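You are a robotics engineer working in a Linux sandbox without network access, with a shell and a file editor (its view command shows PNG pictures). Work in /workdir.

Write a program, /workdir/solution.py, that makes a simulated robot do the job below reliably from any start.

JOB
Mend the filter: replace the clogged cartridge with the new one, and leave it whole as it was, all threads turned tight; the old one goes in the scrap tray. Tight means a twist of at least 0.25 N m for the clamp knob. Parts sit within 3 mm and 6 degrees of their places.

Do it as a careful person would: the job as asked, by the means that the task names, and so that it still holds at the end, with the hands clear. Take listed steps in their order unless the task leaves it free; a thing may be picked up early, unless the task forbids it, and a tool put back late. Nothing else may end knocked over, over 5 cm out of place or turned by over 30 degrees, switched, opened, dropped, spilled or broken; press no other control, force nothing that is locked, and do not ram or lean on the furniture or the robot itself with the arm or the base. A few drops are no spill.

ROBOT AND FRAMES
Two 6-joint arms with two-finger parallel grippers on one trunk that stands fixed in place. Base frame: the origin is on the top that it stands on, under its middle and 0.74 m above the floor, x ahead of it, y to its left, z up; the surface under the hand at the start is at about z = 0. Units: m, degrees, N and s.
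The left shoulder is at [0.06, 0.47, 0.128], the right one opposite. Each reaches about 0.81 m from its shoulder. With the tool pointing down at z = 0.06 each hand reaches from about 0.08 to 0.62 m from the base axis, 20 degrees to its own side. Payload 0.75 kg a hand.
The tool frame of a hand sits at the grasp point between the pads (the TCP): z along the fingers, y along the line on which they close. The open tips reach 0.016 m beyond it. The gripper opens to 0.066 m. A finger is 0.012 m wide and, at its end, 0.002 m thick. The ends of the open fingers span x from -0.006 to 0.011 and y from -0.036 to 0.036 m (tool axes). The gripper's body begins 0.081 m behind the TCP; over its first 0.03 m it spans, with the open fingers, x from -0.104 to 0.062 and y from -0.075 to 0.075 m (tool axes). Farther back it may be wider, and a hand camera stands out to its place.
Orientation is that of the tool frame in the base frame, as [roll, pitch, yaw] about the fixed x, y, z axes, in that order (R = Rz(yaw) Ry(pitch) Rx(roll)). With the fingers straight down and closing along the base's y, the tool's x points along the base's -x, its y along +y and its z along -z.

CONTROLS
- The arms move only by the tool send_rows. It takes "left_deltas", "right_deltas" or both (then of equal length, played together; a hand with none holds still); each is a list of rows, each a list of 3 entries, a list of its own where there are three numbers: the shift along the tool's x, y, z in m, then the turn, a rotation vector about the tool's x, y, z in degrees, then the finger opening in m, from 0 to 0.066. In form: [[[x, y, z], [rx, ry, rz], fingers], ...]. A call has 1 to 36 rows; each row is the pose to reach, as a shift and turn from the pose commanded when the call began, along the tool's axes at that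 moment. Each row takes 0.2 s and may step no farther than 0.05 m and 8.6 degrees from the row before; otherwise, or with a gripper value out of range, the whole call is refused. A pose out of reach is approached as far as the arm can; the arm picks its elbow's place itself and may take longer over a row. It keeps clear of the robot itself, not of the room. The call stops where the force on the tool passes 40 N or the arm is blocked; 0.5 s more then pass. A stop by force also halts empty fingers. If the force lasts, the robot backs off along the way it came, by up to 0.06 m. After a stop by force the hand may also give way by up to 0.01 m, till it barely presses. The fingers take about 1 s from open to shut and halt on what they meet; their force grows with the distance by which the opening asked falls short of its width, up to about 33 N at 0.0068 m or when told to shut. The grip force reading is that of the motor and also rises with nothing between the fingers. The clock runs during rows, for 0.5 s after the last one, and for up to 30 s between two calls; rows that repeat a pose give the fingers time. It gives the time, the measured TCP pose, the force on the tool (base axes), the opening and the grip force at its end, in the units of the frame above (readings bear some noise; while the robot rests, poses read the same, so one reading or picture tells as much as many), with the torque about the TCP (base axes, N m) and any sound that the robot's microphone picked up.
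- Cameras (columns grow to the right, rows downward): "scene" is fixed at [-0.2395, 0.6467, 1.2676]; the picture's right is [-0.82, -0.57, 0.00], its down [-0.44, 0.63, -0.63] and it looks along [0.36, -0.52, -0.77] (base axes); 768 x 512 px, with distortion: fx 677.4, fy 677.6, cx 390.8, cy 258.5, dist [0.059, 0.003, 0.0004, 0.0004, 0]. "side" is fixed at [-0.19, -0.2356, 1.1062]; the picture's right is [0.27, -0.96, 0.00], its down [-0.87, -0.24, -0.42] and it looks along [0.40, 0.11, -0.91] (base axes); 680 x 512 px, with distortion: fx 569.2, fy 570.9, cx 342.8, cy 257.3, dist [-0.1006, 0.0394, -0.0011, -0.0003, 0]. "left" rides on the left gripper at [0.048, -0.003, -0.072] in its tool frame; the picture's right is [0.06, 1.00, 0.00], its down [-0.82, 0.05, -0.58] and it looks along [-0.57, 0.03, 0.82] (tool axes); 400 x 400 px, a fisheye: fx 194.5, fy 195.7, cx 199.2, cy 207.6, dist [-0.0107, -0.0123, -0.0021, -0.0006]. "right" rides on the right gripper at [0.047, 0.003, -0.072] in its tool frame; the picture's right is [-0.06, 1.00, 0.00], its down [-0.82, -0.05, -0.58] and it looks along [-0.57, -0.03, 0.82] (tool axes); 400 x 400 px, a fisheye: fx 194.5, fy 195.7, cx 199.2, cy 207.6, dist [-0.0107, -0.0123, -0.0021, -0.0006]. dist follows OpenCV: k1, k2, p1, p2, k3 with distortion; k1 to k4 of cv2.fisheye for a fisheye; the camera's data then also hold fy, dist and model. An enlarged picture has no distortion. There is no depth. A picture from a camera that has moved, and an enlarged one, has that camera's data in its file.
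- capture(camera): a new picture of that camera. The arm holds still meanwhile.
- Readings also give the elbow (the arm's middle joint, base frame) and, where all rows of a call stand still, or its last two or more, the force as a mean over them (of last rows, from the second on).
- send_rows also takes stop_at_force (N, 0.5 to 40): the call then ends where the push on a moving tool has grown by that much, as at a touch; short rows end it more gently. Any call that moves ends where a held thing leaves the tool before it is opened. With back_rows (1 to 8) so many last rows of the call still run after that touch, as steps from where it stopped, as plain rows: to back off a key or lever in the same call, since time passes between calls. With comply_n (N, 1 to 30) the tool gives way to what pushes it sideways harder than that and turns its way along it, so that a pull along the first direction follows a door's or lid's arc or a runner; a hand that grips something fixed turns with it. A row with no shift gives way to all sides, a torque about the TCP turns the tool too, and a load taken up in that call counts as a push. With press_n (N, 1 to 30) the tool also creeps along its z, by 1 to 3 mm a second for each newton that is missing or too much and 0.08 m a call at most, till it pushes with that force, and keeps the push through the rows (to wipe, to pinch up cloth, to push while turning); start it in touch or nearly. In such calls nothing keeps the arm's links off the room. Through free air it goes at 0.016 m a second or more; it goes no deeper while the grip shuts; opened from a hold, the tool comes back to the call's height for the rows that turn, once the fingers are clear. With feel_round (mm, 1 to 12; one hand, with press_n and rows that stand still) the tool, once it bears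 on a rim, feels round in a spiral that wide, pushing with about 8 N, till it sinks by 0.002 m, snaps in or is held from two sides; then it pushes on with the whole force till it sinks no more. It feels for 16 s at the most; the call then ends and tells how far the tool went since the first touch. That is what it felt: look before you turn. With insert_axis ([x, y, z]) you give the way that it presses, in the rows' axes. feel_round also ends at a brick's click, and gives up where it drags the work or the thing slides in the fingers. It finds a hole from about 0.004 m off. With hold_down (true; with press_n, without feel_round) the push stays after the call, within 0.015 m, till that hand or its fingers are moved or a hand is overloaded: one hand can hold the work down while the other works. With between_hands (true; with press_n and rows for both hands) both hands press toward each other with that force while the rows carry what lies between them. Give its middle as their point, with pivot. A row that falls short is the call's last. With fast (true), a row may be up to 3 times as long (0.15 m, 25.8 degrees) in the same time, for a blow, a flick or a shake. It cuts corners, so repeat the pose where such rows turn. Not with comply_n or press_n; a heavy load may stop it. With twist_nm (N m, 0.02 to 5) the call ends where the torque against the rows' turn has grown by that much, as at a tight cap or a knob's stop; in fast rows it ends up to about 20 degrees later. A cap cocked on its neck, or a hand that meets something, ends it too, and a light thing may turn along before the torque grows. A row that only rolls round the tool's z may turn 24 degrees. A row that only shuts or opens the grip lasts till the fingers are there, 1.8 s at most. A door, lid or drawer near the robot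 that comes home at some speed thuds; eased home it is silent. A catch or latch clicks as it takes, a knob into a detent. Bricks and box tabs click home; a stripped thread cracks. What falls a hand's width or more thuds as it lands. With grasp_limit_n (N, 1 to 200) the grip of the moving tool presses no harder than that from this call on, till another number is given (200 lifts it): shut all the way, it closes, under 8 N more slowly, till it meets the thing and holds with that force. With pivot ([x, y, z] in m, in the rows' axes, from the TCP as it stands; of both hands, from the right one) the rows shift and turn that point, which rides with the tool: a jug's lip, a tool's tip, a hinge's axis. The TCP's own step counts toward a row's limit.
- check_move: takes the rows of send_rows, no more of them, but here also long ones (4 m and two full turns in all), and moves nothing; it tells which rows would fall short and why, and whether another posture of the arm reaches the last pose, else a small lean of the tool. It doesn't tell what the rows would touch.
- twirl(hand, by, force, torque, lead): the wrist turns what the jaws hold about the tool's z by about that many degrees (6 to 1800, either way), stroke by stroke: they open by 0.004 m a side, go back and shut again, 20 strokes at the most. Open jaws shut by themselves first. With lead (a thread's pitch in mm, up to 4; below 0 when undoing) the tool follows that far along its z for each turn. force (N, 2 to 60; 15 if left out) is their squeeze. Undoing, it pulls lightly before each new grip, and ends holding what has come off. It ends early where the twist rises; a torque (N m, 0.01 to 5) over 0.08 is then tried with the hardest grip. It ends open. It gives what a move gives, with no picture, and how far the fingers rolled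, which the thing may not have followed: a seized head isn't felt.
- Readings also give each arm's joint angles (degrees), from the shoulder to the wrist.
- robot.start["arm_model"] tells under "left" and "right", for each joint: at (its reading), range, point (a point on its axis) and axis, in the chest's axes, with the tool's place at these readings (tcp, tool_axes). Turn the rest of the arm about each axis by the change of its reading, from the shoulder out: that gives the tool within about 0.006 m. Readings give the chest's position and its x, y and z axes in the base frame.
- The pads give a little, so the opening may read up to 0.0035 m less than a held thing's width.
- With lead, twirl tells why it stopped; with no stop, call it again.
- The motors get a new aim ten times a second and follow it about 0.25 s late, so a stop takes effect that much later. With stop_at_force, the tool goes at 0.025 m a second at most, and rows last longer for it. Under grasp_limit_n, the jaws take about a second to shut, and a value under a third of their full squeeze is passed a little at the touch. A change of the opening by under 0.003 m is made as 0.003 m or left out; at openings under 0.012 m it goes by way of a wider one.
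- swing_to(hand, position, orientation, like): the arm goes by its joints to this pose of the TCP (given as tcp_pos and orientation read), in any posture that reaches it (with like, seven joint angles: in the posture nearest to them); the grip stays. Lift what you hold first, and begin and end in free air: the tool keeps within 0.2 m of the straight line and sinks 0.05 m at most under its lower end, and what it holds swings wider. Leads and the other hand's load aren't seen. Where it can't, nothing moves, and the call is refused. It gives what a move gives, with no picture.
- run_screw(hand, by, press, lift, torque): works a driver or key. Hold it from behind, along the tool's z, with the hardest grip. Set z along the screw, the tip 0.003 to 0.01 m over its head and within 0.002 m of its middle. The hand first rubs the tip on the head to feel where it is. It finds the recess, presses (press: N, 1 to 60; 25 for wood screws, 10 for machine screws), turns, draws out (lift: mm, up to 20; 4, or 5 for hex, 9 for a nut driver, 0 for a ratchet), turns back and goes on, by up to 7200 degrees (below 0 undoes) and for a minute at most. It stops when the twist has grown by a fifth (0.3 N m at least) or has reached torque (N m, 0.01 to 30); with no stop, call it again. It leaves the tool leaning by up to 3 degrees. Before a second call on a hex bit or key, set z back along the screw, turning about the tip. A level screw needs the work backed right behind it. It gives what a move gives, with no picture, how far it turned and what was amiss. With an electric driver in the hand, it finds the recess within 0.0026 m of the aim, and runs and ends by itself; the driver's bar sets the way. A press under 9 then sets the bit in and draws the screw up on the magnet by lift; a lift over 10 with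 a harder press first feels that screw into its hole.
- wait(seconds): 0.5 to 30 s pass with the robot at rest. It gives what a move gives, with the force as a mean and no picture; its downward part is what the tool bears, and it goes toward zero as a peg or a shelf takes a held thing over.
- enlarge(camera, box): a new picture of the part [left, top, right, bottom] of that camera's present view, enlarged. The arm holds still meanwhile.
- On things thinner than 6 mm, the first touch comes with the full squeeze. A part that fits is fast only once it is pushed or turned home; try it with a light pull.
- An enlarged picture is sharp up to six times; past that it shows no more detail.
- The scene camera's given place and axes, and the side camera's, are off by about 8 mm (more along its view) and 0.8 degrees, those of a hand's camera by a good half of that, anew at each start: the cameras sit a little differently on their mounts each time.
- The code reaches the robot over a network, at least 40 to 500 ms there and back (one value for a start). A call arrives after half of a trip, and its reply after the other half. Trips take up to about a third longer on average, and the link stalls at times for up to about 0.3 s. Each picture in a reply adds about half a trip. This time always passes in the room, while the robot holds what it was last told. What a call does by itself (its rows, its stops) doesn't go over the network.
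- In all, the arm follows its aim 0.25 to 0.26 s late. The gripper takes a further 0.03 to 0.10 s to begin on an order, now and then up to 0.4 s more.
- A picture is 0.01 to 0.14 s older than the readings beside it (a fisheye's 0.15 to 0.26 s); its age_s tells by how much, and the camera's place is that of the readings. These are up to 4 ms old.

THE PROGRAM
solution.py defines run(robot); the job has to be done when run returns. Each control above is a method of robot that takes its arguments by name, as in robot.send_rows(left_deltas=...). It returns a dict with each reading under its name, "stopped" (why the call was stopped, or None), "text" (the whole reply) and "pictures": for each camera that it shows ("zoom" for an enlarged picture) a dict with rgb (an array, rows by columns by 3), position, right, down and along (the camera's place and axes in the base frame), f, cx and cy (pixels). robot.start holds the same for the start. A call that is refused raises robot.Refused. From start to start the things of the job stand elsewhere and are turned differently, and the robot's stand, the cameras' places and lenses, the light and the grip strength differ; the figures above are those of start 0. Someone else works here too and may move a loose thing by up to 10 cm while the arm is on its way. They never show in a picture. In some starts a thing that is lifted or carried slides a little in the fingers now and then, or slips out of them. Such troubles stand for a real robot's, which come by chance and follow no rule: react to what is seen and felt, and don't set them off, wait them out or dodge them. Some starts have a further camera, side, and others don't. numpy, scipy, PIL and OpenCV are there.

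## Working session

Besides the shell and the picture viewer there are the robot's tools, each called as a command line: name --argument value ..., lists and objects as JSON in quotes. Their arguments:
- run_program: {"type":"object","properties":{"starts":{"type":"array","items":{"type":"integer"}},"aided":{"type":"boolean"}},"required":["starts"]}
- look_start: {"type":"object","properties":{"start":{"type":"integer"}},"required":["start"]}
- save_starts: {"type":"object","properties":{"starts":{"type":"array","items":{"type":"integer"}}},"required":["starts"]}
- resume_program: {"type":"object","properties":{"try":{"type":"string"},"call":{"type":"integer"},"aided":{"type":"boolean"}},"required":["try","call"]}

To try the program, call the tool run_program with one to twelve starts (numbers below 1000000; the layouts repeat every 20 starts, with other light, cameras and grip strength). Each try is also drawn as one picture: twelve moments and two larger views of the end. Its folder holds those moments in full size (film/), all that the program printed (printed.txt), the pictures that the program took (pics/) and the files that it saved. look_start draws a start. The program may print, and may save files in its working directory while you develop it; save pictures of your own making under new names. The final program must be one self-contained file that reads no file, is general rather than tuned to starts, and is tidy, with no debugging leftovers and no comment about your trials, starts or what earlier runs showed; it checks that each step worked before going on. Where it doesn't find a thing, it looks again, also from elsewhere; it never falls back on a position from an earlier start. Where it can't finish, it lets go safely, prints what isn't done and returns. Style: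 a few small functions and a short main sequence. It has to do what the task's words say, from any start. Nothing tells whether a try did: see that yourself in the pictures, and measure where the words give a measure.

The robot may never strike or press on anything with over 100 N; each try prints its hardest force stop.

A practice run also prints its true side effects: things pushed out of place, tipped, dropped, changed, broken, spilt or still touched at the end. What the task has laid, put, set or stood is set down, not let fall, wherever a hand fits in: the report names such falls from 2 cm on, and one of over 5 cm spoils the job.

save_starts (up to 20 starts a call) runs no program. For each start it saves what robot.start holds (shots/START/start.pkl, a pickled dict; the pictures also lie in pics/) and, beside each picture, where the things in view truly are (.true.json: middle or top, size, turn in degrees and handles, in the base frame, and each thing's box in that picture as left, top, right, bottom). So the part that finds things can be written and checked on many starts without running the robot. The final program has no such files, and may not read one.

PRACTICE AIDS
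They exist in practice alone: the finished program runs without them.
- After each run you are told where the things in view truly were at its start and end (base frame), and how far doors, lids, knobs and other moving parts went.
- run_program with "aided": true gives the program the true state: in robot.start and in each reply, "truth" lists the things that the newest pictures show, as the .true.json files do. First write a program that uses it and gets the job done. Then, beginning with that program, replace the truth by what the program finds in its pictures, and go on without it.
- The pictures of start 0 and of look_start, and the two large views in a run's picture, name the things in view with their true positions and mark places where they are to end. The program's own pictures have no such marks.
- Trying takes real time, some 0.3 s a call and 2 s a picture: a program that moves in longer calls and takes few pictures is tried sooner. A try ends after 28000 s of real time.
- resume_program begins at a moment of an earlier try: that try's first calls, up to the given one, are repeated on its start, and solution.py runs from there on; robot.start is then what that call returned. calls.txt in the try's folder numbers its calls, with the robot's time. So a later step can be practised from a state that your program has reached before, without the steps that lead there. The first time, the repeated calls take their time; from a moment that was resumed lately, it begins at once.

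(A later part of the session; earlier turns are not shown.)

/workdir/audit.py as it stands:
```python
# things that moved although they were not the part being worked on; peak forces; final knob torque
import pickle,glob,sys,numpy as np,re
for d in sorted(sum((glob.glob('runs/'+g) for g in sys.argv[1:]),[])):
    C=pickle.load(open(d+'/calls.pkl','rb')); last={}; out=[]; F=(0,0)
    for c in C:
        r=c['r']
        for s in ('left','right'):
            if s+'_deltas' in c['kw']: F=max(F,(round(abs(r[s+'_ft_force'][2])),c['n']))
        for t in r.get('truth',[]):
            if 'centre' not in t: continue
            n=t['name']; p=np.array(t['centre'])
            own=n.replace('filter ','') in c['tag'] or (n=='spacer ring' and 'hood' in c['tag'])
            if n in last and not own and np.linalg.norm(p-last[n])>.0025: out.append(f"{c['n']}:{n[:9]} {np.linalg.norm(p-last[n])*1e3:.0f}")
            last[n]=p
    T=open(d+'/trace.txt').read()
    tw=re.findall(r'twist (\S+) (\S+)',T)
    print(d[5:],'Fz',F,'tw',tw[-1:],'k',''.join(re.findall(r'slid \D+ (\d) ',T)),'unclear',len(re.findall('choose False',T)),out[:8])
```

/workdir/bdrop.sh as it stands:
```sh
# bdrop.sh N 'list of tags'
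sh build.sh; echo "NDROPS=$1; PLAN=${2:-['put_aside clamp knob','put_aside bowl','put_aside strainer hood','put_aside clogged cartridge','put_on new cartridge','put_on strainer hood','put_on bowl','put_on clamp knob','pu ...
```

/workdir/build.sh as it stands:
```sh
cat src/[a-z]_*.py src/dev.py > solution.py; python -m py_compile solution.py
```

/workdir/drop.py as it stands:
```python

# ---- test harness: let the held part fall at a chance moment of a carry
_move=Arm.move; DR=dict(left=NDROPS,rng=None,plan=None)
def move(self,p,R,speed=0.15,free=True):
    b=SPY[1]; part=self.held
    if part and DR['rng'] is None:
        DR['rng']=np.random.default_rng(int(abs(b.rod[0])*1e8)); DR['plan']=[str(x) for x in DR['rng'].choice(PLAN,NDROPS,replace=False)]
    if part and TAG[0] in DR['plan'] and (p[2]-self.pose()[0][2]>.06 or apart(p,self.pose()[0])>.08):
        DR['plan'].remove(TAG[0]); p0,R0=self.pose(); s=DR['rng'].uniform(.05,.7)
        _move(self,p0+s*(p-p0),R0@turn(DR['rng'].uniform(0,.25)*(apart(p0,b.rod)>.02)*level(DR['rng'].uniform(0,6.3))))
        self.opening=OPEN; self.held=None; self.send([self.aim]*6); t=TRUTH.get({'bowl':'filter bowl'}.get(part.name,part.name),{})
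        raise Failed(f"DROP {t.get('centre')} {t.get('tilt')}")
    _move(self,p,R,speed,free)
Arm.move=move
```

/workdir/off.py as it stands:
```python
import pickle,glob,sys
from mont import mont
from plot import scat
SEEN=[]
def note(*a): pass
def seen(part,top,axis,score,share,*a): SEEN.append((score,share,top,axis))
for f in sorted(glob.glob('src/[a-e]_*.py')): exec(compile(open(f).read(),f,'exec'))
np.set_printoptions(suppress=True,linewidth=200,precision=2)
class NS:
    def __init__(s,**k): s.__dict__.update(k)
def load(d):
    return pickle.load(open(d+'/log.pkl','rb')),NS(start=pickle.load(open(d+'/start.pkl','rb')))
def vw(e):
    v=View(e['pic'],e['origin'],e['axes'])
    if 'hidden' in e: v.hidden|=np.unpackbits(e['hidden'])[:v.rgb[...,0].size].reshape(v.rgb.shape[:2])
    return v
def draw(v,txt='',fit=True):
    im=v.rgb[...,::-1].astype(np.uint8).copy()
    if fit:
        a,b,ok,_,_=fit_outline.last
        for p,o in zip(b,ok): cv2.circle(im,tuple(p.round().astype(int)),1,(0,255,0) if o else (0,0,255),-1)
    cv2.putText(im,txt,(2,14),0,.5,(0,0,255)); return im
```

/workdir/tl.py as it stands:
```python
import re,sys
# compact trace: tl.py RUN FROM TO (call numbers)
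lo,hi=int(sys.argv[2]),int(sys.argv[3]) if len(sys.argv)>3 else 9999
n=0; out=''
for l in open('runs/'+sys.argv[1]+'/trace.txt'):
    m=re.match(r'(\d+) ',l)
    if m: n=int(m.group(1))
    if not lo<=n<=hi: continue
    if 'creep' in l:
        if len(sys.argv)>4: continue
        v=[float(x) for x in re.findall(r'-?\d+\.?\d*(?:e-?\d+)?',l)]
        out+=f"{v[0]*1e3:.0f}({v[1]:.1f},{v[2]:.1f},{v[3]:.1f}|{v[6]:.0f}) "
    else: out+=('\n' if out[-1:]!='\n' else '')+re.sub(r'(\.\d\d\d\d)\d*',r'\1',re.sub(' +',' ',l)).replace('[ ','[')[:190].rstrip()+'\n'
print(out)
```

run_program --starts '[107,112,113,114,115,116,117,118,119,101,103,127]' --aided true

```text
start 107: the program ran to its end; ended at 790 s after 555 calls; force stops 0; side effects: none; picture: runs/028_start107/film.png
truly, at the start (base frame, m): new cartridge middle [0.178, -0.004, 0.036], turned -76.0 degrees; strainer hood middle [0.185, 0.15, 0.092], turned -90.0 degrees; spacer ring middle [0.185, 0.15, 0.115], turned -90.0 degrees; filter bowl middle [0.185, 0.15, 0.082], turned -90.0 degrees; clamp knob middle [0.185, 0.15, 0.144], turned -90.0 degrees; clogged cartridge middle [0.185, 0.15, 0.066], turned -90.0 degrees; scrap tray top [0.195, -0.185, 0.004], turned -90.0 degrees; leaflet middle [0.407, 0.163, 0.133], turned -80.0 degrees; scrap tray middle [0.195, -0.185, 0.018], turned -90.0 degrees
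truly, at the end (base frame, m): new cartridge middle [0.186, 0.149, 0.066], turned -67.0 degrees; strainer hood middle [0.185, 0.15, 0.092], turned -148.0 degrees; spacer ring middle [0.185, 0.15, 0.115], turned -148.0 degrees; filter bowl middle [0.185, 0.15, 0.082], turned -89.0 degrees; clamp knob middle [0.185, 0.15, 0.144], turned 154.0 degrees; clogged cartridge middle [0.195, -0.187, 0.04], turned -88.0 degrees; scrap tray top [0.195, -0.185, 0.004], turned -90.0 degrees; leaflet middle [0.407, 0.163, 0.133], turned -80.0 degrees; scrap tray middle [0.195, -0.185, 0.018], turned -90.0 degrees

start 112: the program ran to its end; ended at 806 s after 576 calls; force stops 0; side effects: none; picture: runs/028_start112/film.png
truly, at the start (base frame, m): new cartridge middle [0.138, 0.077, 0.036], turned 120.0 degrees; strainer hood middle [0.235, 0.1, 0.092], turned -90.0 degrees; filter bowl middle [0.235, 0.1, 0.082], turned -90.0 degrees; clamp knob middle [0.235, 0.1, 0.144], turned -90.0 degrees; clogged cartridge middle [0.235, 0.1, 0.066], turned -90.0 degrees; scrap tray top [0.178, -0.104, 0.004], turned -34.0 degrees; leaflet middle [0.554, 0.129, 0.133], turned -86.0 degrees; scrap tray middle [0.178, -0.104, 0.018], turned -34.0 degrees
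truly, at the end (base frame, m): new cartridge middle [0.236, 0.099, 0.066], turned 134.0 degrees; strainer hood middle [0.236, 0.1, 0.092], turned -76.0 degrees; filter bowl middle [0.236, 0.1, 0.082], turned -90.0 degrees; clamp knob middle [0.235, 0.1, 0.144], turned 159.0 degrees; clogged cartridge middle [0.178, -0.099, 0.04], turned 18.0 degrees; scrap tray top [0.178, -0.104, 0.004], turned -34.0 degrees

start 113: the program ran to its end; ended at 869 s after 564 calls; force stops 0; side effects: none; picture: runs/028_start113/film.png
truly, at the start (base frame, m): new cartridge middle [0.153, 0.148, 0.036], turned -39.0 degrees; strainer hood middle [0.235, 0.1, 0.092], turned -90.0 degrees; filter bowl middle [0.235, 0.1, 0.082], turned -90.0 degrees; clamp knob middle [0.235, 0.1, 0.144], turned -90.0 degrees; clogged cartridge middle [0.235, 0.1, 0.066], turned -90.0 degrees; scrap tray top [0.182, -0.116, 0.004], turned -5.0 degrees; leaflet middle [0.534, 0.186, 0.133], turned -93.0 degrees
truly, at the end (base frame, m): new cartridge middle [0.235, 0.099, 0.066], turned 35.0 degrees; strainer hood middle [0.235, 0.1, 0.092], turned -76.0 degrees; filter bowl middle [0.236, 0.1, 0.082], turned -90.0 degrees; clamp knob middle [0.235, 0.1, 0.144], turned 155.0 degrees; clogged cartridge middle [0.181, -0.117, 0.04], turned -89.0 degrees; scrap tray top [0.182, -0.116, 0.004], turned -5.0 degrees; leaflet middle [0.534, 0.186, 0.133], turned -93.0 degrees
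239 put_on new cartridge MISHAP the new cartridge is not where it was

start 114: the program ran to its end; ended at 715 s after 505 calls; force stops 0; side effects: none; picture: runs/028_start114/film.png
truly, at the start (base frame, m): new cartridge middle [0.332, 0.073, 0.036], turned 114.0 degrees; strainer hood middle [0.235, 0.1, 0.092], turned -90.0 degrees; filter bowl middle [0.235, 0.1, 0.082], turned -90.0 degrees; clamp knob middle [0.235, 0.1, 0.144], turned -90.0 degrees; clogged cartridge middle [0.235, 0.1, 0.066], turned -90.0 degrees; scrap tray top [0.176, -0.069, 0.004], turned 21.0 degrees; leaflet middle [0.515, 0.215, 0.133], turned -102.0 degrees; scrap tray middle [0.176, -0.069, 0.018], turned 21.0 degrees
truly, at the end (base frame, m): new cartridge middle [0.236, 0.099, 0.066], turned 135.0 degrees; strainer hood middle [0.235, 0.1, 0.092], turned -106.0 degrees; filter bowl middle [0.235, 0.101, 0.082], turned -90.0 degrees; clamp knob middle [0.235, 0.1, 0.144], turned 157.0 degrees; clogged cartridge middle [0.176, -0.06, 0.04], turned -74.0 degrees; scrap tray top [0.176, -0.069, 0.004], turned 21.0 degrees; leaflet middle [0.515, 0.215, 0.133], turned -102.0 degrees

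start 115: the program ran to its end; ended at 901 s after 539 calls; force stops 0; side effects: none; picture: runs/028_start115/film.png
truly, at the start (base frame, m): new cartridge middle [0.174, 0.036, 0.036], turned 171.0 degrees; strainer hood middle [0.285, 0.15, 0.092], turned -90.0 degrees; filter bowl middle [0.285, 0.15, 0.082], turned -90.0 degrees; clamp knob middle [0.285, 0.15, 0.144], turned -90.0 degrees; clogged cartridge middle [0.285, 0.15, 0.066], turned -90.0 degrees; scrap tray top [0.295, -0.185, 0.004], turned -90.0 degrees; leaflet middle [0.536, 0.151, 0.133], turned -75.0 degrees; scrap tray middle [0.295, -0.185, 0.018], turned -90.0 degrees
truly, at the end (base frame, m): new cartridge middle [0.285, 0.15, 0.066], turned -169.0 degrees; strainer hood middle [0.284, 0.151, 0.092], turned -91.0 degrees; filter bowl middle [0.286, 0.15, 0.082], turned -90.0 degrees; clamp knob middle [0.285, 0.15, 0.144], turned 127.0 degrees; clogged cartridge middle [0.298, -0.185, 0.04], turned -149.0 degrees; scrap tray top [0.295, -0.185, 0.004], turned -90.0 degrees; scrap tray middle [0.295, -0.185, 0.018], turned -90.0 degrees

start 116: the program ran to its end; ended at 782 s after 562 calls; force stops 0; side effects: none; picture: runs/028_start116/film.png
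truly, at the start (base frame, m): new cartridge middle [0.153, 0.025, 0.036], turned 100.0 degrees; strainer hood middle [0.185, 0.15, 0.092], turned -90.0 degrees; spacer ring middle [0.185, 0.15, 0.115], turned -90.0 degrees; filter bowl middle [0.185, 0.15, 0.082], turned -90.0 degrees; clamp knob middle [0.185, 0.15, 0.144], turned -90.0 degrees; clogged cartridge middle [0.185, 0.15, 0.066], turned -90.0 degrees; scrap tray top [0.195, -0.185, 0.004], turned -90.0 degrees; leaflet middle [0.494, 0.282, 0.133], turned -92.0 degrees; scrap tray middle [0.195, -0.185, 0.018], turned -90.0 degrees
truly, at the end (base frame, m): new cartridge middle [0.185, 0.149, 0.066], turned 109.0 degrees; strainer hood middle [0.185, 0.149, 0.092], turned -88.0 degrees; spacer ring middle [0.185, 0.149, 0.115], turned -88.0 degrees; filter bowl middle [0.184, 0.149, 0.082], turned -88.0 degrees; clamp knob middle [0.185, 0.15, 0.144], turned -83.0 degrees; clogged cartridge middle [0.193, -0.187, 0.04], turned -87.0 degrees; scrap tray top [0.195, -0.185, 0.004], turned -90.0 degrees; leaflet middle [0.494, 0.282, 0.133], turned -92.0 degrees; scrap tray middle [0.195, -0.185, 0.018], turned -90.0 degrees
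493 put_in_tray clogged cartridge MISHAP the clogged cartridge was not seen well enough

start 117: the program ran to its end; ended at 777 s after 534 calls; force stops 0; side effects: none; picture: runs/028_start117/film.png
truly, at the start (base frame, m): new cartridge middle [0.135, 0.002, 0.036], turned -123.0 degrees; strainer hood middle [0.185, 0.15, 0.092], turned -90.0 degrees; spacer ring middle [0.185, 0.15, 0.115], turned -90.0 degrees; filter bowl middle [0.185, 0.15, 0.082], turned -90.0 degrees; clamp knob middle [0.185, 0.15, 0.144], turned -90.0 degrees; clogged cartridge middle [0.185, 0.15, 0.066], turned -90.0 degrees; scrap tray top [0.195, -0.185, 0.004], turned -90.0 degrees; leaflet middle [0.403, 0.137, 0.133], turned -85.0 degrees; scrap tray middle [0.195, -0.185, 0.018], turned -90.0 degrees
truly, at the end (base frame, m): new cartridge middle [0.186, 0.15, 0.066], turned -111.0 degrees; strainer hood middle [0.186, 0.15, 0.092], turned -101.0 degrees; spacer ring middle [0.186, 0.15, 0.115], turned -102.0 degrees; filter bowl middle [0.186, 0.15, 0.082], turned -58.0 degrees; clamp knob middle [0.185, 0.15, 0.144], turned 145.0 degrees; clogged cartridge middle [0.197, -0.186, 0.04], turned -108.0 degrees; scrap tray top [0.195, -0.185, 0.004], turned -90.0 degrees; leaflet middle [0.403, 0.137, 0.133], turned -85.0 degrees; scrap tray middle [0.195, -0.185, 0.018], turned -90.0 degrees

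start 118: the program ran to its end; ended at 1069 s after 584 calls; force stops 0; side effects: none; picture: runs/028_start118/film.png
truly, at the start (base frame, m): new cartridge middle [0.16, 0.043, 0.036], turned 124.0 degrees; strainer hood middle [0.185, 0.15, 0.092], turned -90.0 degrees; spacer ring middle [0.185, 0.15, 0.115], turned -90.0 degrees; filter bowl middle [0.185, 0.15, 0.082], turned -90.0 degrees; clamp knob middle [0.185, 0.15, 0.144], turned -90.0 degrees; clogged cartridge middle [0.185, 0.15, 0.066], turned -90.0 degrees; scrap tray top [0.195, -0.185, 0.004], turned -90.0 degrees; leaflet middle [0.39, 0.269, 0.133], turned -99.0 degrees; scrap tray middle [0.195, -0.185, 0.018], turned -90.0 degrees
truly, at the end (base frame, m): new cartridge middle [0.185, 0.149, 0.066], turned 132.0 degrees; strainer hood middle [0.185, 0.15, 0.092], turned 121.0 degrees; spacer ring middle [0.185, 0.15, 0.115], turned 121.0 degrees; filter bowl middle [0.184, 0.149, 0.082], turned -89.0 degrees; clamp knob middle [0.185, 0.15, 0.144], turned 140.0 degrees; clogged cartridge middle [0.194, -0.181, 0.04], turned -106.0 degrees; scrap tray top [0.195, -0.185, 0.004], turned -90.0 degrees; leaflet middle [0.39, 0.269, 0.133], turned -99.0 degrees; scrap tray middle [0.195, -0.185, 0.018], turned -90.0 degrees

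start 119: the program ran to its end; ended at 770 s after 546 calls; force stops 0; side effects: none; picture: runs/028_start119/film.png
truly, at the start (base frame, m): new cartridge middle [0.148, 0.027, 0.036], turned -74.0 degrees; strainer hood middle [0.115, -0.1, 0.092], turned 90.0 degrees; spacer ring middle [0.115, -0.1, 0.115], turned 90.0 degrees; filter bowl middle [0.115, -0.1, 0.082], turned 90.0 degrees; clamp knob middle [0.115, -0.1, 0.144], turned 90.0 degrees; clogged cartridge middle [0.115, -0.1, 0.066], turned 90.0 degrees; scrap tray top [0.105, 0.235, 0.004], turned 90.0 degrees; scrap tray middle [0.105, 0.235, 0.018], turned 90.0 degrees
truly, at the end (base frame, m): new cartridge middle [0.116, -0.099, 0.066], turned -73.0 degrees; strainer hood middle [0.116, -0.1, 0.092], turned 104.0 degrees; spacer ring middle [0.116, -0.1, 0.115], turned 104.0 degrees; filter bowl middle [0.116, -0.1, 0.082], turned 91.0 degrees; clamp knob middle [0.115, -0.1, 0.144], turned 37.0 degrees; clogged cartridge middle [0.103, 0.238, 0.04], turned 67.0 degrees; scrap tray top [0.105, 0.235, 0.004], turned 90.0 degrees; scrap tray middle [0.105, 0.235, 0.018], turned 90.0 degrees

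start 101: the program ran to its end; ended at 878 s after 564 calls; force stops 0; side effects: none; picture: runs/028_start101/film.png
truly, at the start (base frame, m): new cartridge middle [0.235, -0.041, 0.036], turned -127.0 degrees; strainer hood middle [0.185, 0.15, 0.092], turned -90.0 degrees; filter bowl middle [0.185, 0.15, 0.082], turned -90.0 degrees; clamp knob middle [0.185, 0.15, 0.144], turned -90.0 degrees; clogged cartridge middle [0.185, 0.15, 0.066], turned -90.0 degrees; scrap tray top [0.195, -0.185, 0.004], turned -90.0 degrees; leaflet middle [0.463, 0.039, 0.133], turned -84.0 degrees; scrap tray middle [0.195, -0.185, 0.018], turned -90.0 degrees
truly, at the end (base frame, m): new cartridge middle [0.185, 0.149, 0.066], turned -124.0 degrees; strainer hood middle [0.185, 0.149, 0.092], turned -88.0 degrees; filter bowl middle [0.186, 0.149, 0.082], turned -91.0 degrees; clamp knob middle [0.185, 0.15, 0.144], turned 31.0 degrees; clogged cartridge middle [0.198, -0.184, 0.04], turned -100.0 degrees; scrap tray top [0.195, -0.185, 0.004], turned -90.0 degrees; scrap tray middle [0.195, -0.185, 0.018], turned -90.0 degrees
377 put_on clamp knob MISHAP the clamp knob is not where it was

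start 103: the program ran to its end; ended at 823 s after 607 calls; force stops 0; side effects: none; picture: runs/028_start103/film.png
truly, at the start (base frame, m): new cartridge middle [0.319, 0.017, 0.036], turned 128.0 degrees; strainer hood middle [0.285, 0.15, 0.092], turned -90.0 degrees; spacer ring middle [0.285, 0.15, 0.115], turned -90.0 degrees; filter bowl middle [0.285, 0.15, 0.082], turned -90.0 degrees; clamp knob middle [0.285, 0.15, 0.144], turned -90.0 degrees; clogged cartridge middle [0.285, 0.15, 0.066], turned -90.0 degrees; scrap tray top [0.218, -0.12, 0.004], turned 159.0 degrees; leaflet middle [0.478, 0.132, 0.133], turned -94.0 degrees
truly, at the end (base frame, m): new cartridge middle [0.284, 0.15, 0.066], turned -105.0 degrees; strainer hood middle [0.284, 0.151, 0.092], turned -93.0 degrees; spacer ring middle [0.285, 0.15, 0.115], turned -93.0 degrees; filter bowl middle [0.285, 0.151, 0.082], turned -90.0 degrees; clamp knob middle [0.285, 0.15, 0.144], turned -175.0 degrees; clogged cartridge middle [0.216, -0.119, 0.04], turned -152.0 degrees; scrap tray top [0.218, -0.12, 0.004], turned 159.0 degrees; leaflet middle [0.478, 0.132, 0.133], turned -94.0 degrees

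start 127: the program ran to its end; ended at 869 s after 589 calls; force stops 0; side effects: none; picture: runs/028_start127/film.png
truly, at the start (base frame, m): new cartridge middle [0.178, -0.004, 0.036], turned -76.0 degrees; strainer hood middle [0.185, 0.15, 0.092], turned -90.0 degrees; filter bowl middle [0.185, 0.15, 0.082], turned -90.0 degrees; clamp knob middle [0.185, 0.15, 0.144], turned -90.0 degrees; clogged cartridge middle [0.185, 0.15, 0.066], turned -90.0 degrees; scrap tray top [0.195, -0.185, 0.004], turned -90.0 degrees; leaflet middle [0.407, 0.163, 0.133], turned -80.0 degrees; scrap tray middle [0.195, -0.185, 0.018], turned -90.0 degrees
truly, at the end (base frame, m): new cartridge middle [0.185, 0.15, 0.066], turned -69.0 degrees; strainer hood middle [0.185, 0.149, 0.092], turned -88.0 degrees; filter bowl middle [0.185, 0.149, 0.082], turned -104.0 degrees; clamp knob middle [0.185, 0.15, 0.144], turned 153.0 degrees; clogged cartridge middle [0.195, -0.185, 0.04], turned -44.0 degrees; scrap tray top [0.195, -0.185, 0.004], turned -90.0 degrees; leaflet middle [0.407, 0.163, 0.133], turned -80.0 degrees; scrap tray middle [0.195, -0.185, 0.018], turned -90.0 degrees
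```

```bash
cd /workdir; export OMP_NUM_THREADS=1; python audit.py '028_*'; python near.py '028_*'; python tl.py 028_start116 460 500 | cut -c1-200 | sed 's/clogged cartridge//'; grep -h "^cal " runs/028_*/trace.txt | cut -c1-60
```

```text
028_start101 Fz (21, 149) tw [('0.63', '0.13')] k 0000 unclear 0 []
028_start103 Fz (15, 354) tw [('0.66', '0.14')] k 0000 unclear 0 []
028_start107 Fz (24, 157) tw [('0.6', '0.13')] k 0000 unclear 0 []
028_start112 Fz (19, 116) tw [('0.59', '0.125')] k 0000 unclear 0 []
028_start113 Fz (22, 123) tw [('0.64', '0.145')] k 0000 unclear 0 []
028_start114 Fz (17, 182) tw [('0.59', '0.165')] k 0000 unclear 0 []
028_start115 Fz (18, 124) tw [('0.61', '0.14')] k 0000 unclear 0 []
028_start116 Fz (19, 156) tw [('0.8', '0.18')] k 0000 unclear 0 []
028_start117 Fz (16, 361) tw [('0.77', '0.15')] k 0000 unclear 0 []
028_start118 Fz (25, 169) tw [('0.66', '0.14')] k 0000 unclear 0 []
028_start119 Fz (18, 177) tw [('0.68', '0.155')] k 0000 unclear 0 []
028_start127 Fz (24, 170) tw [('0.62', '0.115')] k 0000 unclear 0 []
028_start101 
028_start103 
028_start107 
028_start112 
028_start113 
028_start114 
028_start115 
028_start116 
028_start117 14 #170 aside bowl [0.28, 0.42, 0.09]
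028_start118 14 #411 on clamp knob [0.22, 0.29, 0.02] | 15 #168 aside clamp kn [0.22, 0.29, 0.02]
028_start119 
028_start127 

462 down  [0.2 -1.2 1.2]
fingers [10.3 -3.6 -6.2] 0.3652
475 #73 saw  [0.2524 0.0232 0.0785] moved [-1.3 22.1 6.5] axis [-0.02, -0.02, 1.0] tool [-18.7 10.6 172.1] 0.73 0.79 T[0.258, -0.004, 0.036] 0
477 #74 saw  [0.2504 -0. 0.0663] moved [-2.9 -3.9 -5.8] axis [0.03, -0.01, 1.0] tool [4.3 1.4 158.9] 0.82 0.92 T[0.258, -0.004, 0.036] 0
479 #75 saw  [0.2042 -0.0339 0.0542] moved [-4.8 0.2 -17.8] axis [0.02, 0.0, 1.0] tool [5.3 0.2 151.5] 0.62 0.73 T[0.258, -0.004, 0.036] 0
481 #76 saw  [0.2683 -0.0133 0.0692] moved [1.1 2. -2.8] axis [-0.02, 0.02, 1.0] tool [-0.1 0.8 139.3] 0.72 0.92 T[0.258, -0.004, 0.036] 0
483 #77 saw  [0.2589 -0.0021 0.0722] moved [-2.8 0. 0.1] axis [-0.01, 0.02, 1.0] tool [0.4 0.9 141.9] 0.79 0.94 T[0.258, -0.004, 0.036] 0
485 #78 saw  [0.2535 -0.0196 0.0714] moved [-1.8 -0.8 -0.6] axis [0.01, 0.03, 1.0] tool [-1.6 3. 139.6] 0.78 0.94 T[0.258, -0.004, 0.036] 0
487 #79 saw  [0.2542 -0.0146 0.0716] moved [0.6 -0.9 -0.5] axis [0.01, 0.03, 1.0] tool [3.7 -1.5 146.1] 0.77 0.93 T[0.258, -0.004, 0.036] 0
489 #80 saw  [0.254 -0.0127 0.071 ] moved [0.5 2.3 -1. ] axis [-0.01, 0.03, 1.0] tool [-3.2 0. 144.2] 0.76 0.90 T[0.258, -0.004, 0.036] 0
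491 #81 saw  [0.255 -0.017 0.0715] moved [2.2 -0.5 -0.6] axis [0.01, 0.04, 1.0] tool [42. 0.9 123.7] 0.83 0.97 T[0.258, -0.004, 0.036] 0
493 #82 saw  [0.2535 -0.0153 0.0712] moved [0.5 1.6 -0.8] axis [0.01, 0.04, 1.0] tool [-4.1 -2. 109.6] 0.77 0.94 T[0.258, -0.004, 0.036] 0
cal 10 [0.2536 -0.0146 0.072 ] 9.239 [0.2 2. -2.2 -2.7 4.9 2.3] [10.4 -3.8 -5.9]
493 MISHAP the  was not seen well enough
499 #84 saw  [0.2463 0.0225 0.0827] moved [-0.9 -8.4 10.7] axis [0.03, -0.07, 1.0] tool [-31.9 18.8 245.7] 0.70 0.79 T[0.258, -0.004, 0.036] 0
fingers [10.3 -3.6 -6.2] 0.3827

cal 10 [0.1848 0.1505 0.154 ] 0.9002 [-0.1  0.2 -0.2 -0.1  0
cal 10 [ 0.1515 -0.0055  0.072 ] 2.58 [ 0.2  1.2 -0.9 -1.4  
cal 10 [0.2829 0.1486 0.154 ] 1.077 [-0.1  0.3 -0.2  0.7  0.
cal 10 [0.1758 0.0457 0.072 ] 2.612 [-0.1  0.5 -0.6  2.7  0.
cal 10 [0.1721 0.1463 0.154 ] 1.176 [ 0.2  0.1 -0.2  2.9  2.
cal 10 [0.2622 0.0005 0.072 ] 2.832 [ 0.5  1.1 -0.8  0.1  0.
cal 10 [0.2409 0.1053 0.154 ] 1.451 [-0.6  0.7 -0.1 -3.8 -0.
cal 10 [ 0.3274 -0.0273  0.072 ] 2.603 [ 0.1  0.7 -0.4 -1.6 
cal 10 [0.2379 0.1003 0.154 ] 0.7622 [ 0.  -0.1  0.   0.  -0
cal 10 [ 0.3279 -0.0239  0.072 ] 2.427 [-0.1  0.6 -0.3  1.4 
cal 10 [0.2364 0.1003 0.154 ] 1.028 [ 0.2  0.4 -0.5  0.4  0.
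cal 10 [0.2804 0.1491 0.154 ] 0.7425 [-0.  -0.3  0.4  0.2  0
cal 10 [ 0.2754 -0.0053  0.072 ] 2.635 [ 0.5  0.9 -0.7 -1.9 
cal 10 [0.1789 0.1516 0.154 ] 2.887 [-0.  -0.3 -0.1 -1.9  2.
cal 10 [ 0.2536 -0.0146  0.072 ] 9.239 [ 0.2  2.  -2.2 -2.7 
cal 10 [ 0.2521 -0.0102  0.0719] 2.041 [ 0.7  1.2 -1.1 -2.8 
cal 10 [0.1796 0.1496 0.154 ] 1.236 [ 0.1 -0.1  0.3  0.9  1.
cal 10 [ 0.2206 -0.0004  0.072 ] 2.837 [-0.1  1.  -1.   2.6 
cal 10 [0.1867 0.149  0.154 ] 0.5679 [ 0.   0.1 -0.4  0.5 -0
cal 10 [ 0.2483 -0.0135  0.072 ] 4.468 [-0.1  1.  -0.6 -2.2 
cal 10 [ 0.1136 -0.1014  0.154 ] 0.6623 [ 0.   0.4  0.4 -1.8
cal 10 [0.2484 0.0101 0.072 ] 2.367 [-0.4  1.3 -0.7 -3.  -0.
cal 10 [0.1736 0.147  0.154 ] 1.227 [ 0.4  0.1 -0.2  2.8  2.
cal 10 [ 0.2639 -0.0043  0.072 ] 3.222 [ 0.4  1.  -0.8  0.1 
```

```bash
cd /workdir && cp -r src old/src_028; sh bdrop.sh 2
```

```text
(no output)
```

run_program --starts '[31,34,120,121,122,123,124,125,126,128,129,139]' --aided true

```text
start 31: the program ran to its end; ended at 1055 s after 647 calls; force stops 0; side effects: none; picture: runs/029_start31/film.png
truly, at the start (base frame, m): new cartridge middle [0.143, -0.021, 0.036], turned 43.0 degrees; strainer hood middle [0.185, 0.15, 0.092], turned -90.0 degrees; spacer ring middle [0.185, 0.15, 0.115], turned -90.0 degrees; filter bowl middle [0.185, 0.15, 0.082], turned -90.0 degrees; clamp knob middle [0.185, 0.15, 0.144], turned -90.0 degrees; clogged cartridge middle [0.185, 0.15, 0.066], turned -90.0 degrees; scrap tray top [0.195, -0.185, 0.004], turned -90.0 degrees; leaflet middle [0.425, 0.285, 0.133], turned -107.0 degrees; scrap tray middle [0.195, -0.185, 0.018], turned -90.0 degrees
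truly, at the end (base frame, m): new cartridge middle [0.186, 0.149, 0.066], turned 54.0 degrees; strainer hood middle [0.185, 0.149, 0.092], turned -76.0 degrees; spacer ring middle [0.185, 0.149, 0.115], turned -76.0 degrees; filter bowl middle [0.185, 0.151, 0.082], turned 128.0 degrees; clamp knob middle [0.185, 0.15, 0.144], turned 165.0 degrees; clogged cartridge middle [0.191, -0.186, 0.04], turned -32.0 degrees; scrap tray top [0.195, -0.185, 0.004], turned -90.0 degrees; leaflet middle [0.425, 0.285, 0.133], turned -107.0 degrees; scrap tray middle [0.195, -0.185, 0.018], turned -90.0 degrees
223 put_aside clogged cartridge MISHAP DROP [0.184, 0.151, 0.066] 0
236 put_aside clogged cartridge MISHAP the clogged cartridge is not where it was
384 put_on bowl MISHAP DROP [0.292, 0.439, 0.029] 90

start 34: the program ran to its end; ended at 950 s after 640 calls; force stops 0; side effects: none; picture: runs/029_start34/film.png
truly, at the start (base frame, m): new cartridge middle [0.332, 0.073, 0.036], turned 114.0 degrees; strainer hood middle [0.235, 0.1, 0.092], turned -90.0 degrees; spacer ring middle [0.235, 0.1, 0.115], turned -90.0 degrees; filter bowl middle [0.235, 0.1, 0.082], turned -90.0 degrees; clamp knob middle [0.235, 0.1, 0.144], turned -90.0 degrees; clogged cartridge middle [0.235, 0.1, 0.066], turned -90.0 degrees; scrap tray top [0.176, -0.069, 0.004], turned 21.0 degrees; scrap tray middle [0.176, -0.069, 0.018], turned 21.0 degrees; leaflet middle [0.515, 0.215, 0.133], turned -102.0 degrees
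truly, at the end (base frame, m): new cartridge middle [0.235, 0.1, 0.066], turned 166.0 degrees; strainer hood middle [0.235, 0.1, 0.092], turned -74.0 degrees; spacer ring middle [0.235, 0.101, 0.115], turned 136.0 degrees; filter bowl middle [0.235, 0.101, 0.082], turned -91.0 degrees; clamp knob middle [0.235, 0.1, 0.144], turned -110.0 degrees; clogged cartridge middle [0.173, -0.067, 0.04], turned -87.0 degrees; scrap tray top [0.176, -0.069, 0.004], turned 21.0 degrees; leaflet middle [0.515, 0.215, 0.133], turned -102.0 degrees
197 put_aside strainer hood MISHAP DROP [0.235, 0.1, 0.092] 0
322 put_on strainer hood MISHAP DROP [0.269, 0.387, 0.014] 0
398 put_on spacer ring MISHAP the spacer ring is not where it was

start 120: the program ran to its end; ended at 1202 s after 745 calls; force stops 0; side effects: none; picture: runs/029_start120/film.png
truly, at the start (base frame, m): new cartridge middle [0.152, 0.015, 0.036], turned -60.0 degrees; strainer hood middle [0.185, 0.15, 0.092], turned -90.0 degrees; spacer ring middle [0.185, 0.15, 0.115], turned -90.0 degrees; filter bowl middle [0.185, 0.15, 0.082], turned -90.0 degrees; clamp knob middle [0.185, 0.15, 0.144], turned -90.0 degrees; clogged cartridge middle [0.185, 0.15, 0.066], turned -90.0 degrees; scrap tray top [0.131, -0.143, 0.004], turned -175.0 degrees; leaflet middle [0.492, 0.201, 0.133], turned -97.0 degrees
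truly, at the end (base frame, m): new cartridge middle [0.185, 0.15, 0.066], turned -50.0 degrees; strainer hood middle [0.185, 0.15, 0.092], turned -136.0 degrees; spacer ring middle [0.185, 0.149, 0.115], turned -153.0 degrees; filter bowl middle [0.185, 0.151, 0.082], turned 2.0 degrees; clamp knob middle [0.185, 0.15, 0.144], turned 153.0 degrees; clogged cartridge middle [0.133, -0.142, 0.04], turned -57.0 degrees; scrap tray top [0.131, -0.143, 0.004], turned -175.0 degrees; leaflet middle [0.492, 0.201, 0.133], turned -97.0 degrees
284 put_on strainer hood MISHAP DROP [0.295, 0.109, 0.014] 0
456 put_on bowl MISHAP DROP [0.267, 0.204, 0.029] 90

start 121: the program ran to its end; ended at 893 s after 621 calls; force stops 0; side effects: none; picture: runs/029_start121/film.png
truly, at the start (base frame, m): new cartridge middle [0.235, -0.041, 0.036], turned -127.0 degrees; strainer hood middle [0.185, 0.15, 0.092], turned -90.0 degrees; spacer ring middle [0.185, 0.15, 0.115], turned -90.0 degrees; filter bowl middle [0.185, 0.15, 0.082], turned -90.0 degrees; clamp knob middle [0.185, 0.15, 0.144], turned -90.0 degrees; clogged cartridge middle [0.185, 0.15, 0.066], turned -90.0 degrees; scrap tray top [0.195, -0.185, 0.004], turned -90.0 degrees; leaflet middle [0.463, 0.039, 0.133], turned -84.0 degrees; scrap tray middle [0.195, -0.185, 0.018], turned -90.0 degrees
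truly, at the end (base frame, m): new cartridge middle [0.184, 0.15, 0.066], turned -129.0 degrees; strainer hood middle [0.185, 0.151, 0.092], turned -96.0 degrees; spacer ring middle [0.184, 0.151, 0.115], turned -92.0 degrees; filter bowl middle [0.185, 0.15, 0.082], turned -165.0 degrees; clamp knob middle [0.185, 0.15, 0.144], turned 122.0 degrees; clogged cartridge middle [0.194, -0.187, 0.04], turned -113.0 degrees; scrap tray top [0.195, -0.185, 0.004], turned -90.0 degrees; scrap tray middle [0.195, -0.185, 0.018], turned -90.0 degrees
218 put_aside clogged cartridge MISHAP DROP [0.185, 0.15, 0.066] 0
340 put_on bowl MISHAP DROP [0.289, 0.186, 0.029] 90

start 122: the program ran to its end; ended at 1173 s after 774 calls; force stops 0; side effects: none; picture: runs/029_start122/film.png
truly, at the start (base frame, m): new cartridge middle [0.141, 0.125, 0.036], turned 161.0 degrees; strainer hood middle [0.285, 0.15, 0.092], turned -90.0 degrees; filter bowl middle [0.285, 0.15, 0.082], turned -90.0 degrees; clamp knob middle [0.285, 0.15, 0.144], turned -90.0 degrees; clogged cartridge middle [0.285, 0.15, 0.066], turned -90.0 degrees; scrap tray top [0.295, -0.185, 0.004], turned -90.0 degrees; leaflet middle [0.49, 0.196, 0.133], turned -92.0 degrees; scrap tray middle [0.295, -0.185, 0.018], turned -90.0 degrees
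truly, at the end (base frame, m): new cartridge middle [0.286, 0.149, 0.066], turned -178.0 degrees; strainer hood middle [0.286, 0.149, 0.092], turned -91.0 degrees; filter bowl middle [0.285, 0.15, 0.082], turned 171.0 degrees; clamp knob middle [0.285, 0.15, 0.144], turned 127.0 degrees; clogged cartridge middle [0.298, -0.186, 0.04], turned -135.0 degrees; scrap tray top [0.295, -0.185, 0.004], turned -90.0 degrees; leaflet middle [0.504, 0.196, 0.133], turned -94.0 degrees; scrap tray middle [0.295, -0.185, 0.018], turned -90.0 degrees
346 put_on bowl MISHAP DROP [0.343, 0.245, 0.029] 90
366 put_on bowl MISHAP the bowl does not sit right in the fingers
474 put_on clamp knob MISHAP DROP [0.328, 0.297, 0.087] 12
526 put_on clamp knob MISHAP the clamp knob is not where it was
539 put_on clamp knob MISHAP the clamp knob is not where it was

start 123: the program ran to its end; ended at 2263 s after 1299 calls; force stops 0; side effects: filter knob on the floor; picture: runs/029_start123/film.png
truly, at the start (base frame, m): new cartridge middle [0.319, 0.017, 0.036], turned 128.0 degrees; strainer hood middle [0.285, 0.15, 0.092], turned -90.0 degrees; filter bowl middle [0.285, 0.15, 0.082], turned -90.0 degrees; clamp knob middle [0.285, 0.15, 0.144], turned -90.0 degrees; clogged cartridge middle [0.285, 0.15, 0.066], turned -90.0 degrees; scrap tray top [0.218, -0.12, 0.004], turned 159.0 degrees; scrap tray middle [0.218, -0.12, 0.018], turned 159.0 degrees; leaflet middle [0.478, 0.132, 0.133], turned -94.0 degrees
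truly, at the end (base frame, m): new cartridge middle [0.286, 0.15, 0.066], turned 138.0 degrees; strainer hood middle [0.285, 0.15, 0.092], turned -75.0 degrees; spacer ring middle [0.285, 0.15, 0.115], turned -75.0 degrees; filter bowl middle [0.286, 0.15, 0.082], turned -86.0 degrees; clamp knob middle [-3.283, 0.855, -0.721], turned -144.0 degrees; clogged cartridge middle [0.168, 0.166, 0.036], turned -106.0 degrees; scrap tray top [0.218, -0.12, 0.004], turned 159.0 degrees; leaflet middle [0.478, 0.132, 0.133], turned -94.0 degrees
136 put_aside clamp knob MISHAP DROP [-0.68, -0.126, -0.701] 92
445 put_on bowl MISHAP DROP [0.227, 0.273, 0.052] 0
520 put_on clamp knob MISHAP the clamp knob was not seen well enough
581 put_on clamp knob MISHAP the clamp knob was not seen well enough
642 put_on clamp knob MISHAP the clamp knob was not seen well enough
709 put_on clamp knob MISHAP the clamp knob was not seen well enough
798 put_on clamp knob MISHAP the clamp knob was not seen well enough
859 put_on clamp knob MISHAP the clamp knob was not seen well enough
920 put_on clamp knob MISHAP the clamp knob was not seen well enough
981 put_on clamp knob MISHAP the clamp knob was not seen well enough
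1042 put_on clamp knob MISHAP the clamp knob was not seen well enough
1104 put_on clamp knob MISHAP the clamp knob was not seen well enough
1165 put_on clamp knob MISHAP the clamp knob was not seen well enough
1259 put_on clamp knob MISHAP the clamp knob was not seen well enough
Not finished, the filter is not put together again: gave up on the clamp knob: the clamp knob was not seen well enough

start 124: the program ran to its end; ended at 819 s after 604 calls; force stops 0; side effects: none; picture: runs/029_start124/film.png
truly, at the start (base frame, m): new cartridge middle [0.152, 0.035, 0.036], turned -121.0 degrees; strainer hood middle [0.285, 0.15, 0.092], turned -90.0 degrees; filter bowl middle [0.285, 0.15, 0.082], turned -90.0 degrees; clamp knob middle [0.285, 0.15, 0.144], turned -90.0 degrees; clogged cartridge middle [0.285, 0.15, 0.066], turned -90.0 degrees; scrap tray top [0.295, -0.185, 0.004], turned -90.0 degrees; leaflet middle [0.518, 0.197, 0.133], turned -100.0 degrees; scrap tray middle [0.295, -0.185, 0.018], turned -90.0 degrees
truly, at the end (base frame, m): new cartridge middle [0.286, 0.15, 0.066], turned -98.0 degrees; strainer hood middle [0.286, 0.15, 0.092], turned -129.0 degrees; filter bowl middle [0.286, 0.15, 0.082], turned -91.0 degrees; clamp knob middle [0.285, 0.15, 0.144], turned 156.0 degrees; clogged cartridge middle [0.301, -0.185, 0.04], turned -155.0 degrees; scrap tray top [0.295, -0.185, 0.004], turned -90.0 degrees; leaflet middle [0.518, 0.197, 0.133], turned -100.0 degrees; scrap tray middle [0.295, -0.185, 0.018], turned -90.0 degrees
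185 put_aside strainer hood MISHAP DROP [0.286, 0.151, 0.092] 0
237 put_aside clogged cartridge MISHAP DROP [0.285, 0.149, 0.066] 0

start 125: the program ran to its end; ended at 1115 s after 630 calls; force stops 0; side effects: none; picture: runs/029_start125/film.png
truly, at the start (base frame, m): new cartridge middle [0.182, -0.02, 0.036], turned -154.0 degrees; strainer hood middle [0.185, 0.15, 0.092], turned -90.0 degrees; filter bowl middle [0.185, 0.15, 0.082], turned -90.0 degrees; clamp knob middle [0.185, 0.15, 0.144], turned -90.0 degrees; clogged cartridge middle [0.185, 0.15, 0.066], turned -90.0 degrees; scrap tray top [0.195, -0.185, 0.004], turned -90.0 degrees; leaflet middle [0.412, 0.126, 0.133], turned -110.0 degrees; scrap tray middle [0.195, -0.185, 0.018], turned -90.0 degrees
truly, at the end (base frame, m): new cartridge middle [0.185, 0.15, 0.066], turned -127.0 degrees; strainer hood middle [0.185, 0.151, 0.092], turned -50.0 degrees; filter bowl middle [0.185, 0.15, 0.082], turned -122.0 degrees; clamp knob middle [0.185, 0.15, 0.144], turned -96.0 degrees; clogged cartridge middle [0.195, -0.182, 0.04], turned -164.0 degrees; scrap tray top [0.195, -0.185, 0.004], turned -90.0 degrees; leaflet middle [0.412, 0.126, 0.133], turned -110.0 degrees; scrap tray middle [0.195, -0.185, 0.018], turned -90.0 degrees
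157 put_aside bowl MISHAP DROP [0.186, 0.15, 0.082] 0
202 put_aside strainer hood MISHAP DROP [0.185, 0.15, 0.092] 0
271 put_on new cartridge MISHAP the new cartridge is not where it was

start 126: the program ran to its end; ended at 895 s after 558 calls; force stops 0; side effects: none; picture: runs/029_start126/film.png
truly, at the start (base frame, m): new cartridge middle [0.211, -0.024, 0.036], turned -51.0 degrees; strainer hood middle [0.285, 0.15, 0.092], turned -90.0 degrees; spacer ring middle [0.285, 0.15, 0.115], turned -90.0 degrees; filter bowl middle [0.285, 0.15, 0.082], turned -90.0 degrees; clamp knob middle [0.285, 0.15, 0.144], turned -90.0 degrees; clogged cartridge middle [0.285, 0.15, 0.066], turned -90.0 degrees; scrap tray top [0.232, -0.145, 0.004], turned -87.0 degrees; scrap tray middle [0.232, -0.145, 0.018], turned -87.0 degrees; leaflet middle [0.454, 0.063, 0.133], turned -97.0 degrees
truly, at the end (base frame, m): new cartridge middle [0.285, 0.15, 0.066], turned -33.0 degrees; strainer hood middle [0.285, 0.15, 0.091], turned -47.0 degrees; spacer ring middle [0.285, 0.151, 0.115], turned -52.0 degrees; filter bowl middle [0.286, 0.151, 0.082], turned -89.0 degrees; clamp knob middle [0.285, 0.15, 0.144], turned -104.0 degrees; clogged cartridge middle [0.232, -0.144, 0.024], turned 179.0 degrees; scrap tray top [0.232, -0.145, 0.004], turned -87.0 degrees
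180 put_aside strainer hood MISHAP DROP [0.285, 0.15, 0.092] 0
467 put_in_tray clogged cartridge MISHAP the clogged cartridge is not where it was
487 put_in_tray clogged cartridge MISHAP DROP [0.134, 0.062, 0.02] 90

start 128: the program ran to its end; ended at 685 s after 319 calls; force stops 0; side effects: none; picture: runs/029_start128/film.png
truly, at the start (base frame, m): new cartridge middle [0.13, -0.026, 0.036], turned 33.0 degrees; strainer hood middle [0.335, 0.1, 0.092], turned -90.0 degrees; filter bowl middle [0.335, 0.1, 0.082], turned -90.0 degrees; clamp knob middle [0.335, 0.1, 0.144], turned -90.0 degrees; clogged cartridge middle [0.335, 0.1, 0.066], turned -90.0 degrees; scrap tray top [0.345, -0.235, 0.004], turned -90.0 degrees; scrap tray middle [0.345, -0.235, 0.018], turned -90.0 degrees; leaflet middle [0.621, 0.047, 0.133], turned -96.0 degrees
truly, at the end (base frame, m): new cartridge middle [0.13, -0.026, 0.036], turned 33.0 degrees; strainer hood middle [0.335, 0.1, 0.092], turned -90.0 degrees; spacer ring middle [0.335, 0.1, 0.115], turned -90.0 degrees; filter bowl middle [0.335, 0.096, 0.105], turned -87.0 degrees; clamp knob middle [0.273, 0.131, 0.012], turned -170.0 degrees; clogged cartridge middle [0.335, 0.1, 0.066], turned -90.0 degrees; scrap tray top [0.345, -0.235, 0.004], turned -90.0 degrees; scrap tray middle [0.345, -0.235, 0.018], turned -90.0 degrees
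138 put_aside clamp knob MISHAP DROP [0.273, 0.131, 0.012] 173
159 put_aside bowl MISHAP DROP [0.335, 0.096, 0.105] 12
Not finished, the cartridge is not replaced: the bowl is nowhere to be seen

start 129: the program ran to its end; ended at 1206 s after 725 calls; force stops 0; side effects: none; picture: runs/029_start129/film.png
truly, at the start (base frame, m): new cartridge middle [0.176, 0.002, 0.036], turned 76.0 degrees; strainer hood middle [0.185, 0.15, 0.092], turned -90.0 degrees; spacer ring middle [0.185, 0.15, 0.115], turned -90.0 degrees; filter bowl middle [0.185, 0.15, 0.082], turned -90.0 degrees; clamp knob middle [0.185, 0.15, 0.144], turned -90.0 degrees; clogged cartridge middle [0.185, 0.15, 0.066], turned -90.0 degrees; scrap tray top [0.195, -0.185, 0.004], turned -90.0 degrees; leaflet middle [0.453, 0.24, 0.133], turned -79.0 degrees; scrap tray middle [0.195, -0.185, 0.018], turned -90.0 degrees
truly, at the end (base frame, m): new cartridge middle [0.185, 0.15, 0.066], turned 84.0 degrees; strainer hood middle [0.185, 0.15, 0.092], turned -55.0 degrees; spacer ring middle [0.185, 0.15, 0.115], turned -55.0 degrees; filter bowl middle [0.185, 0.149, 0.082], turned -90.0 degrees; clamp knob middle [0.185, 0.15, 0.144], turned 5.0 degrees; clogged cartridge middle [0.195, -0.183, 0.04], turned -96.0 degrees; scrap tray top [0.195, -0.185, 0.004], turned -90.0 degrees; leaflet middle [0.453, 0.24, 0.133], turned -79.0 degrees; scrap tray middle [0.195, -0.185, 0.018], turned -90.0 degrees
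195 put_aside strainer hood MISHAP DROP [0.186, 0.15, 0.092] 0
246 put_aside clogged cartridge MISHAP the clogged cartridge slipped from the fingers
415 put_on clamp knob MISHAP DROP [0.323, 0.196, 0.01] 180

start 139: the program ran to its end; ended at 1262 s after 770 calls; force stops 0; side effects: none; picture: runs/029_start139/film.png
truly, at the start (base frame, m): new cartridge middle [0.148, 0.027, 0.036], turned -74.0 degrees; strainer hood middle [0.115, -0.1, 0.092], turned 90.0 degrees; filter bowl middle [0.115, -0.1, 0.082], turned 90.0 degrees; clamp knob middle [0.115, -0.1, 0.144], turned 90.0 degrees; clogged cartridge middle [0.115, -0.1, 0.066], turned 90.0 degrees; scrap tray top [0.105, 0.235, 0.004], turned 90.0 degrees; scrap tray middle [0.105, 0.235, 0.018], turned 90.0 degrees
truly, at the end (base frame, m): new cartridge middle [0.115, -0.1, 0.066], turned 67.0 degrees; strainer hood middle [0.115, -0.101, 0.092], turned 106.0 degrees; filter bowl middle [0.115, -0.101, 0.082], turned 93.0 degrees; clamp knob middle [0.115, -0.1, 0.144], turned 128.0 degrees; clogged cartridge middle [0.107, 0.237, 0.04], turned 29.0 degrees; scrap tray top [0.105, 0.235, 0.004], turned 90.0 degrees; scrap tray middle [0.105, 0.235, 0.018], turned 90.0 degrees
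225 put_aside clogged cartridge MISHAP DROP [0.114, -0.101, 0.066] 0
244 put_aside clogged cartridge MISHAP the clogged cartridge slipped from the fingers
296 put_on new cartridge MISHAP DROP [0.18, -0.044, 0.02] 90
317 put_on new cartridge MISHAP the new cartridge does not sit right in the fingers
386 put_on new cartridge MISHAP the new cartridge slipped from the fingers
402 put_on new cartridge MISHAP something is in the way of the new cartridge
```

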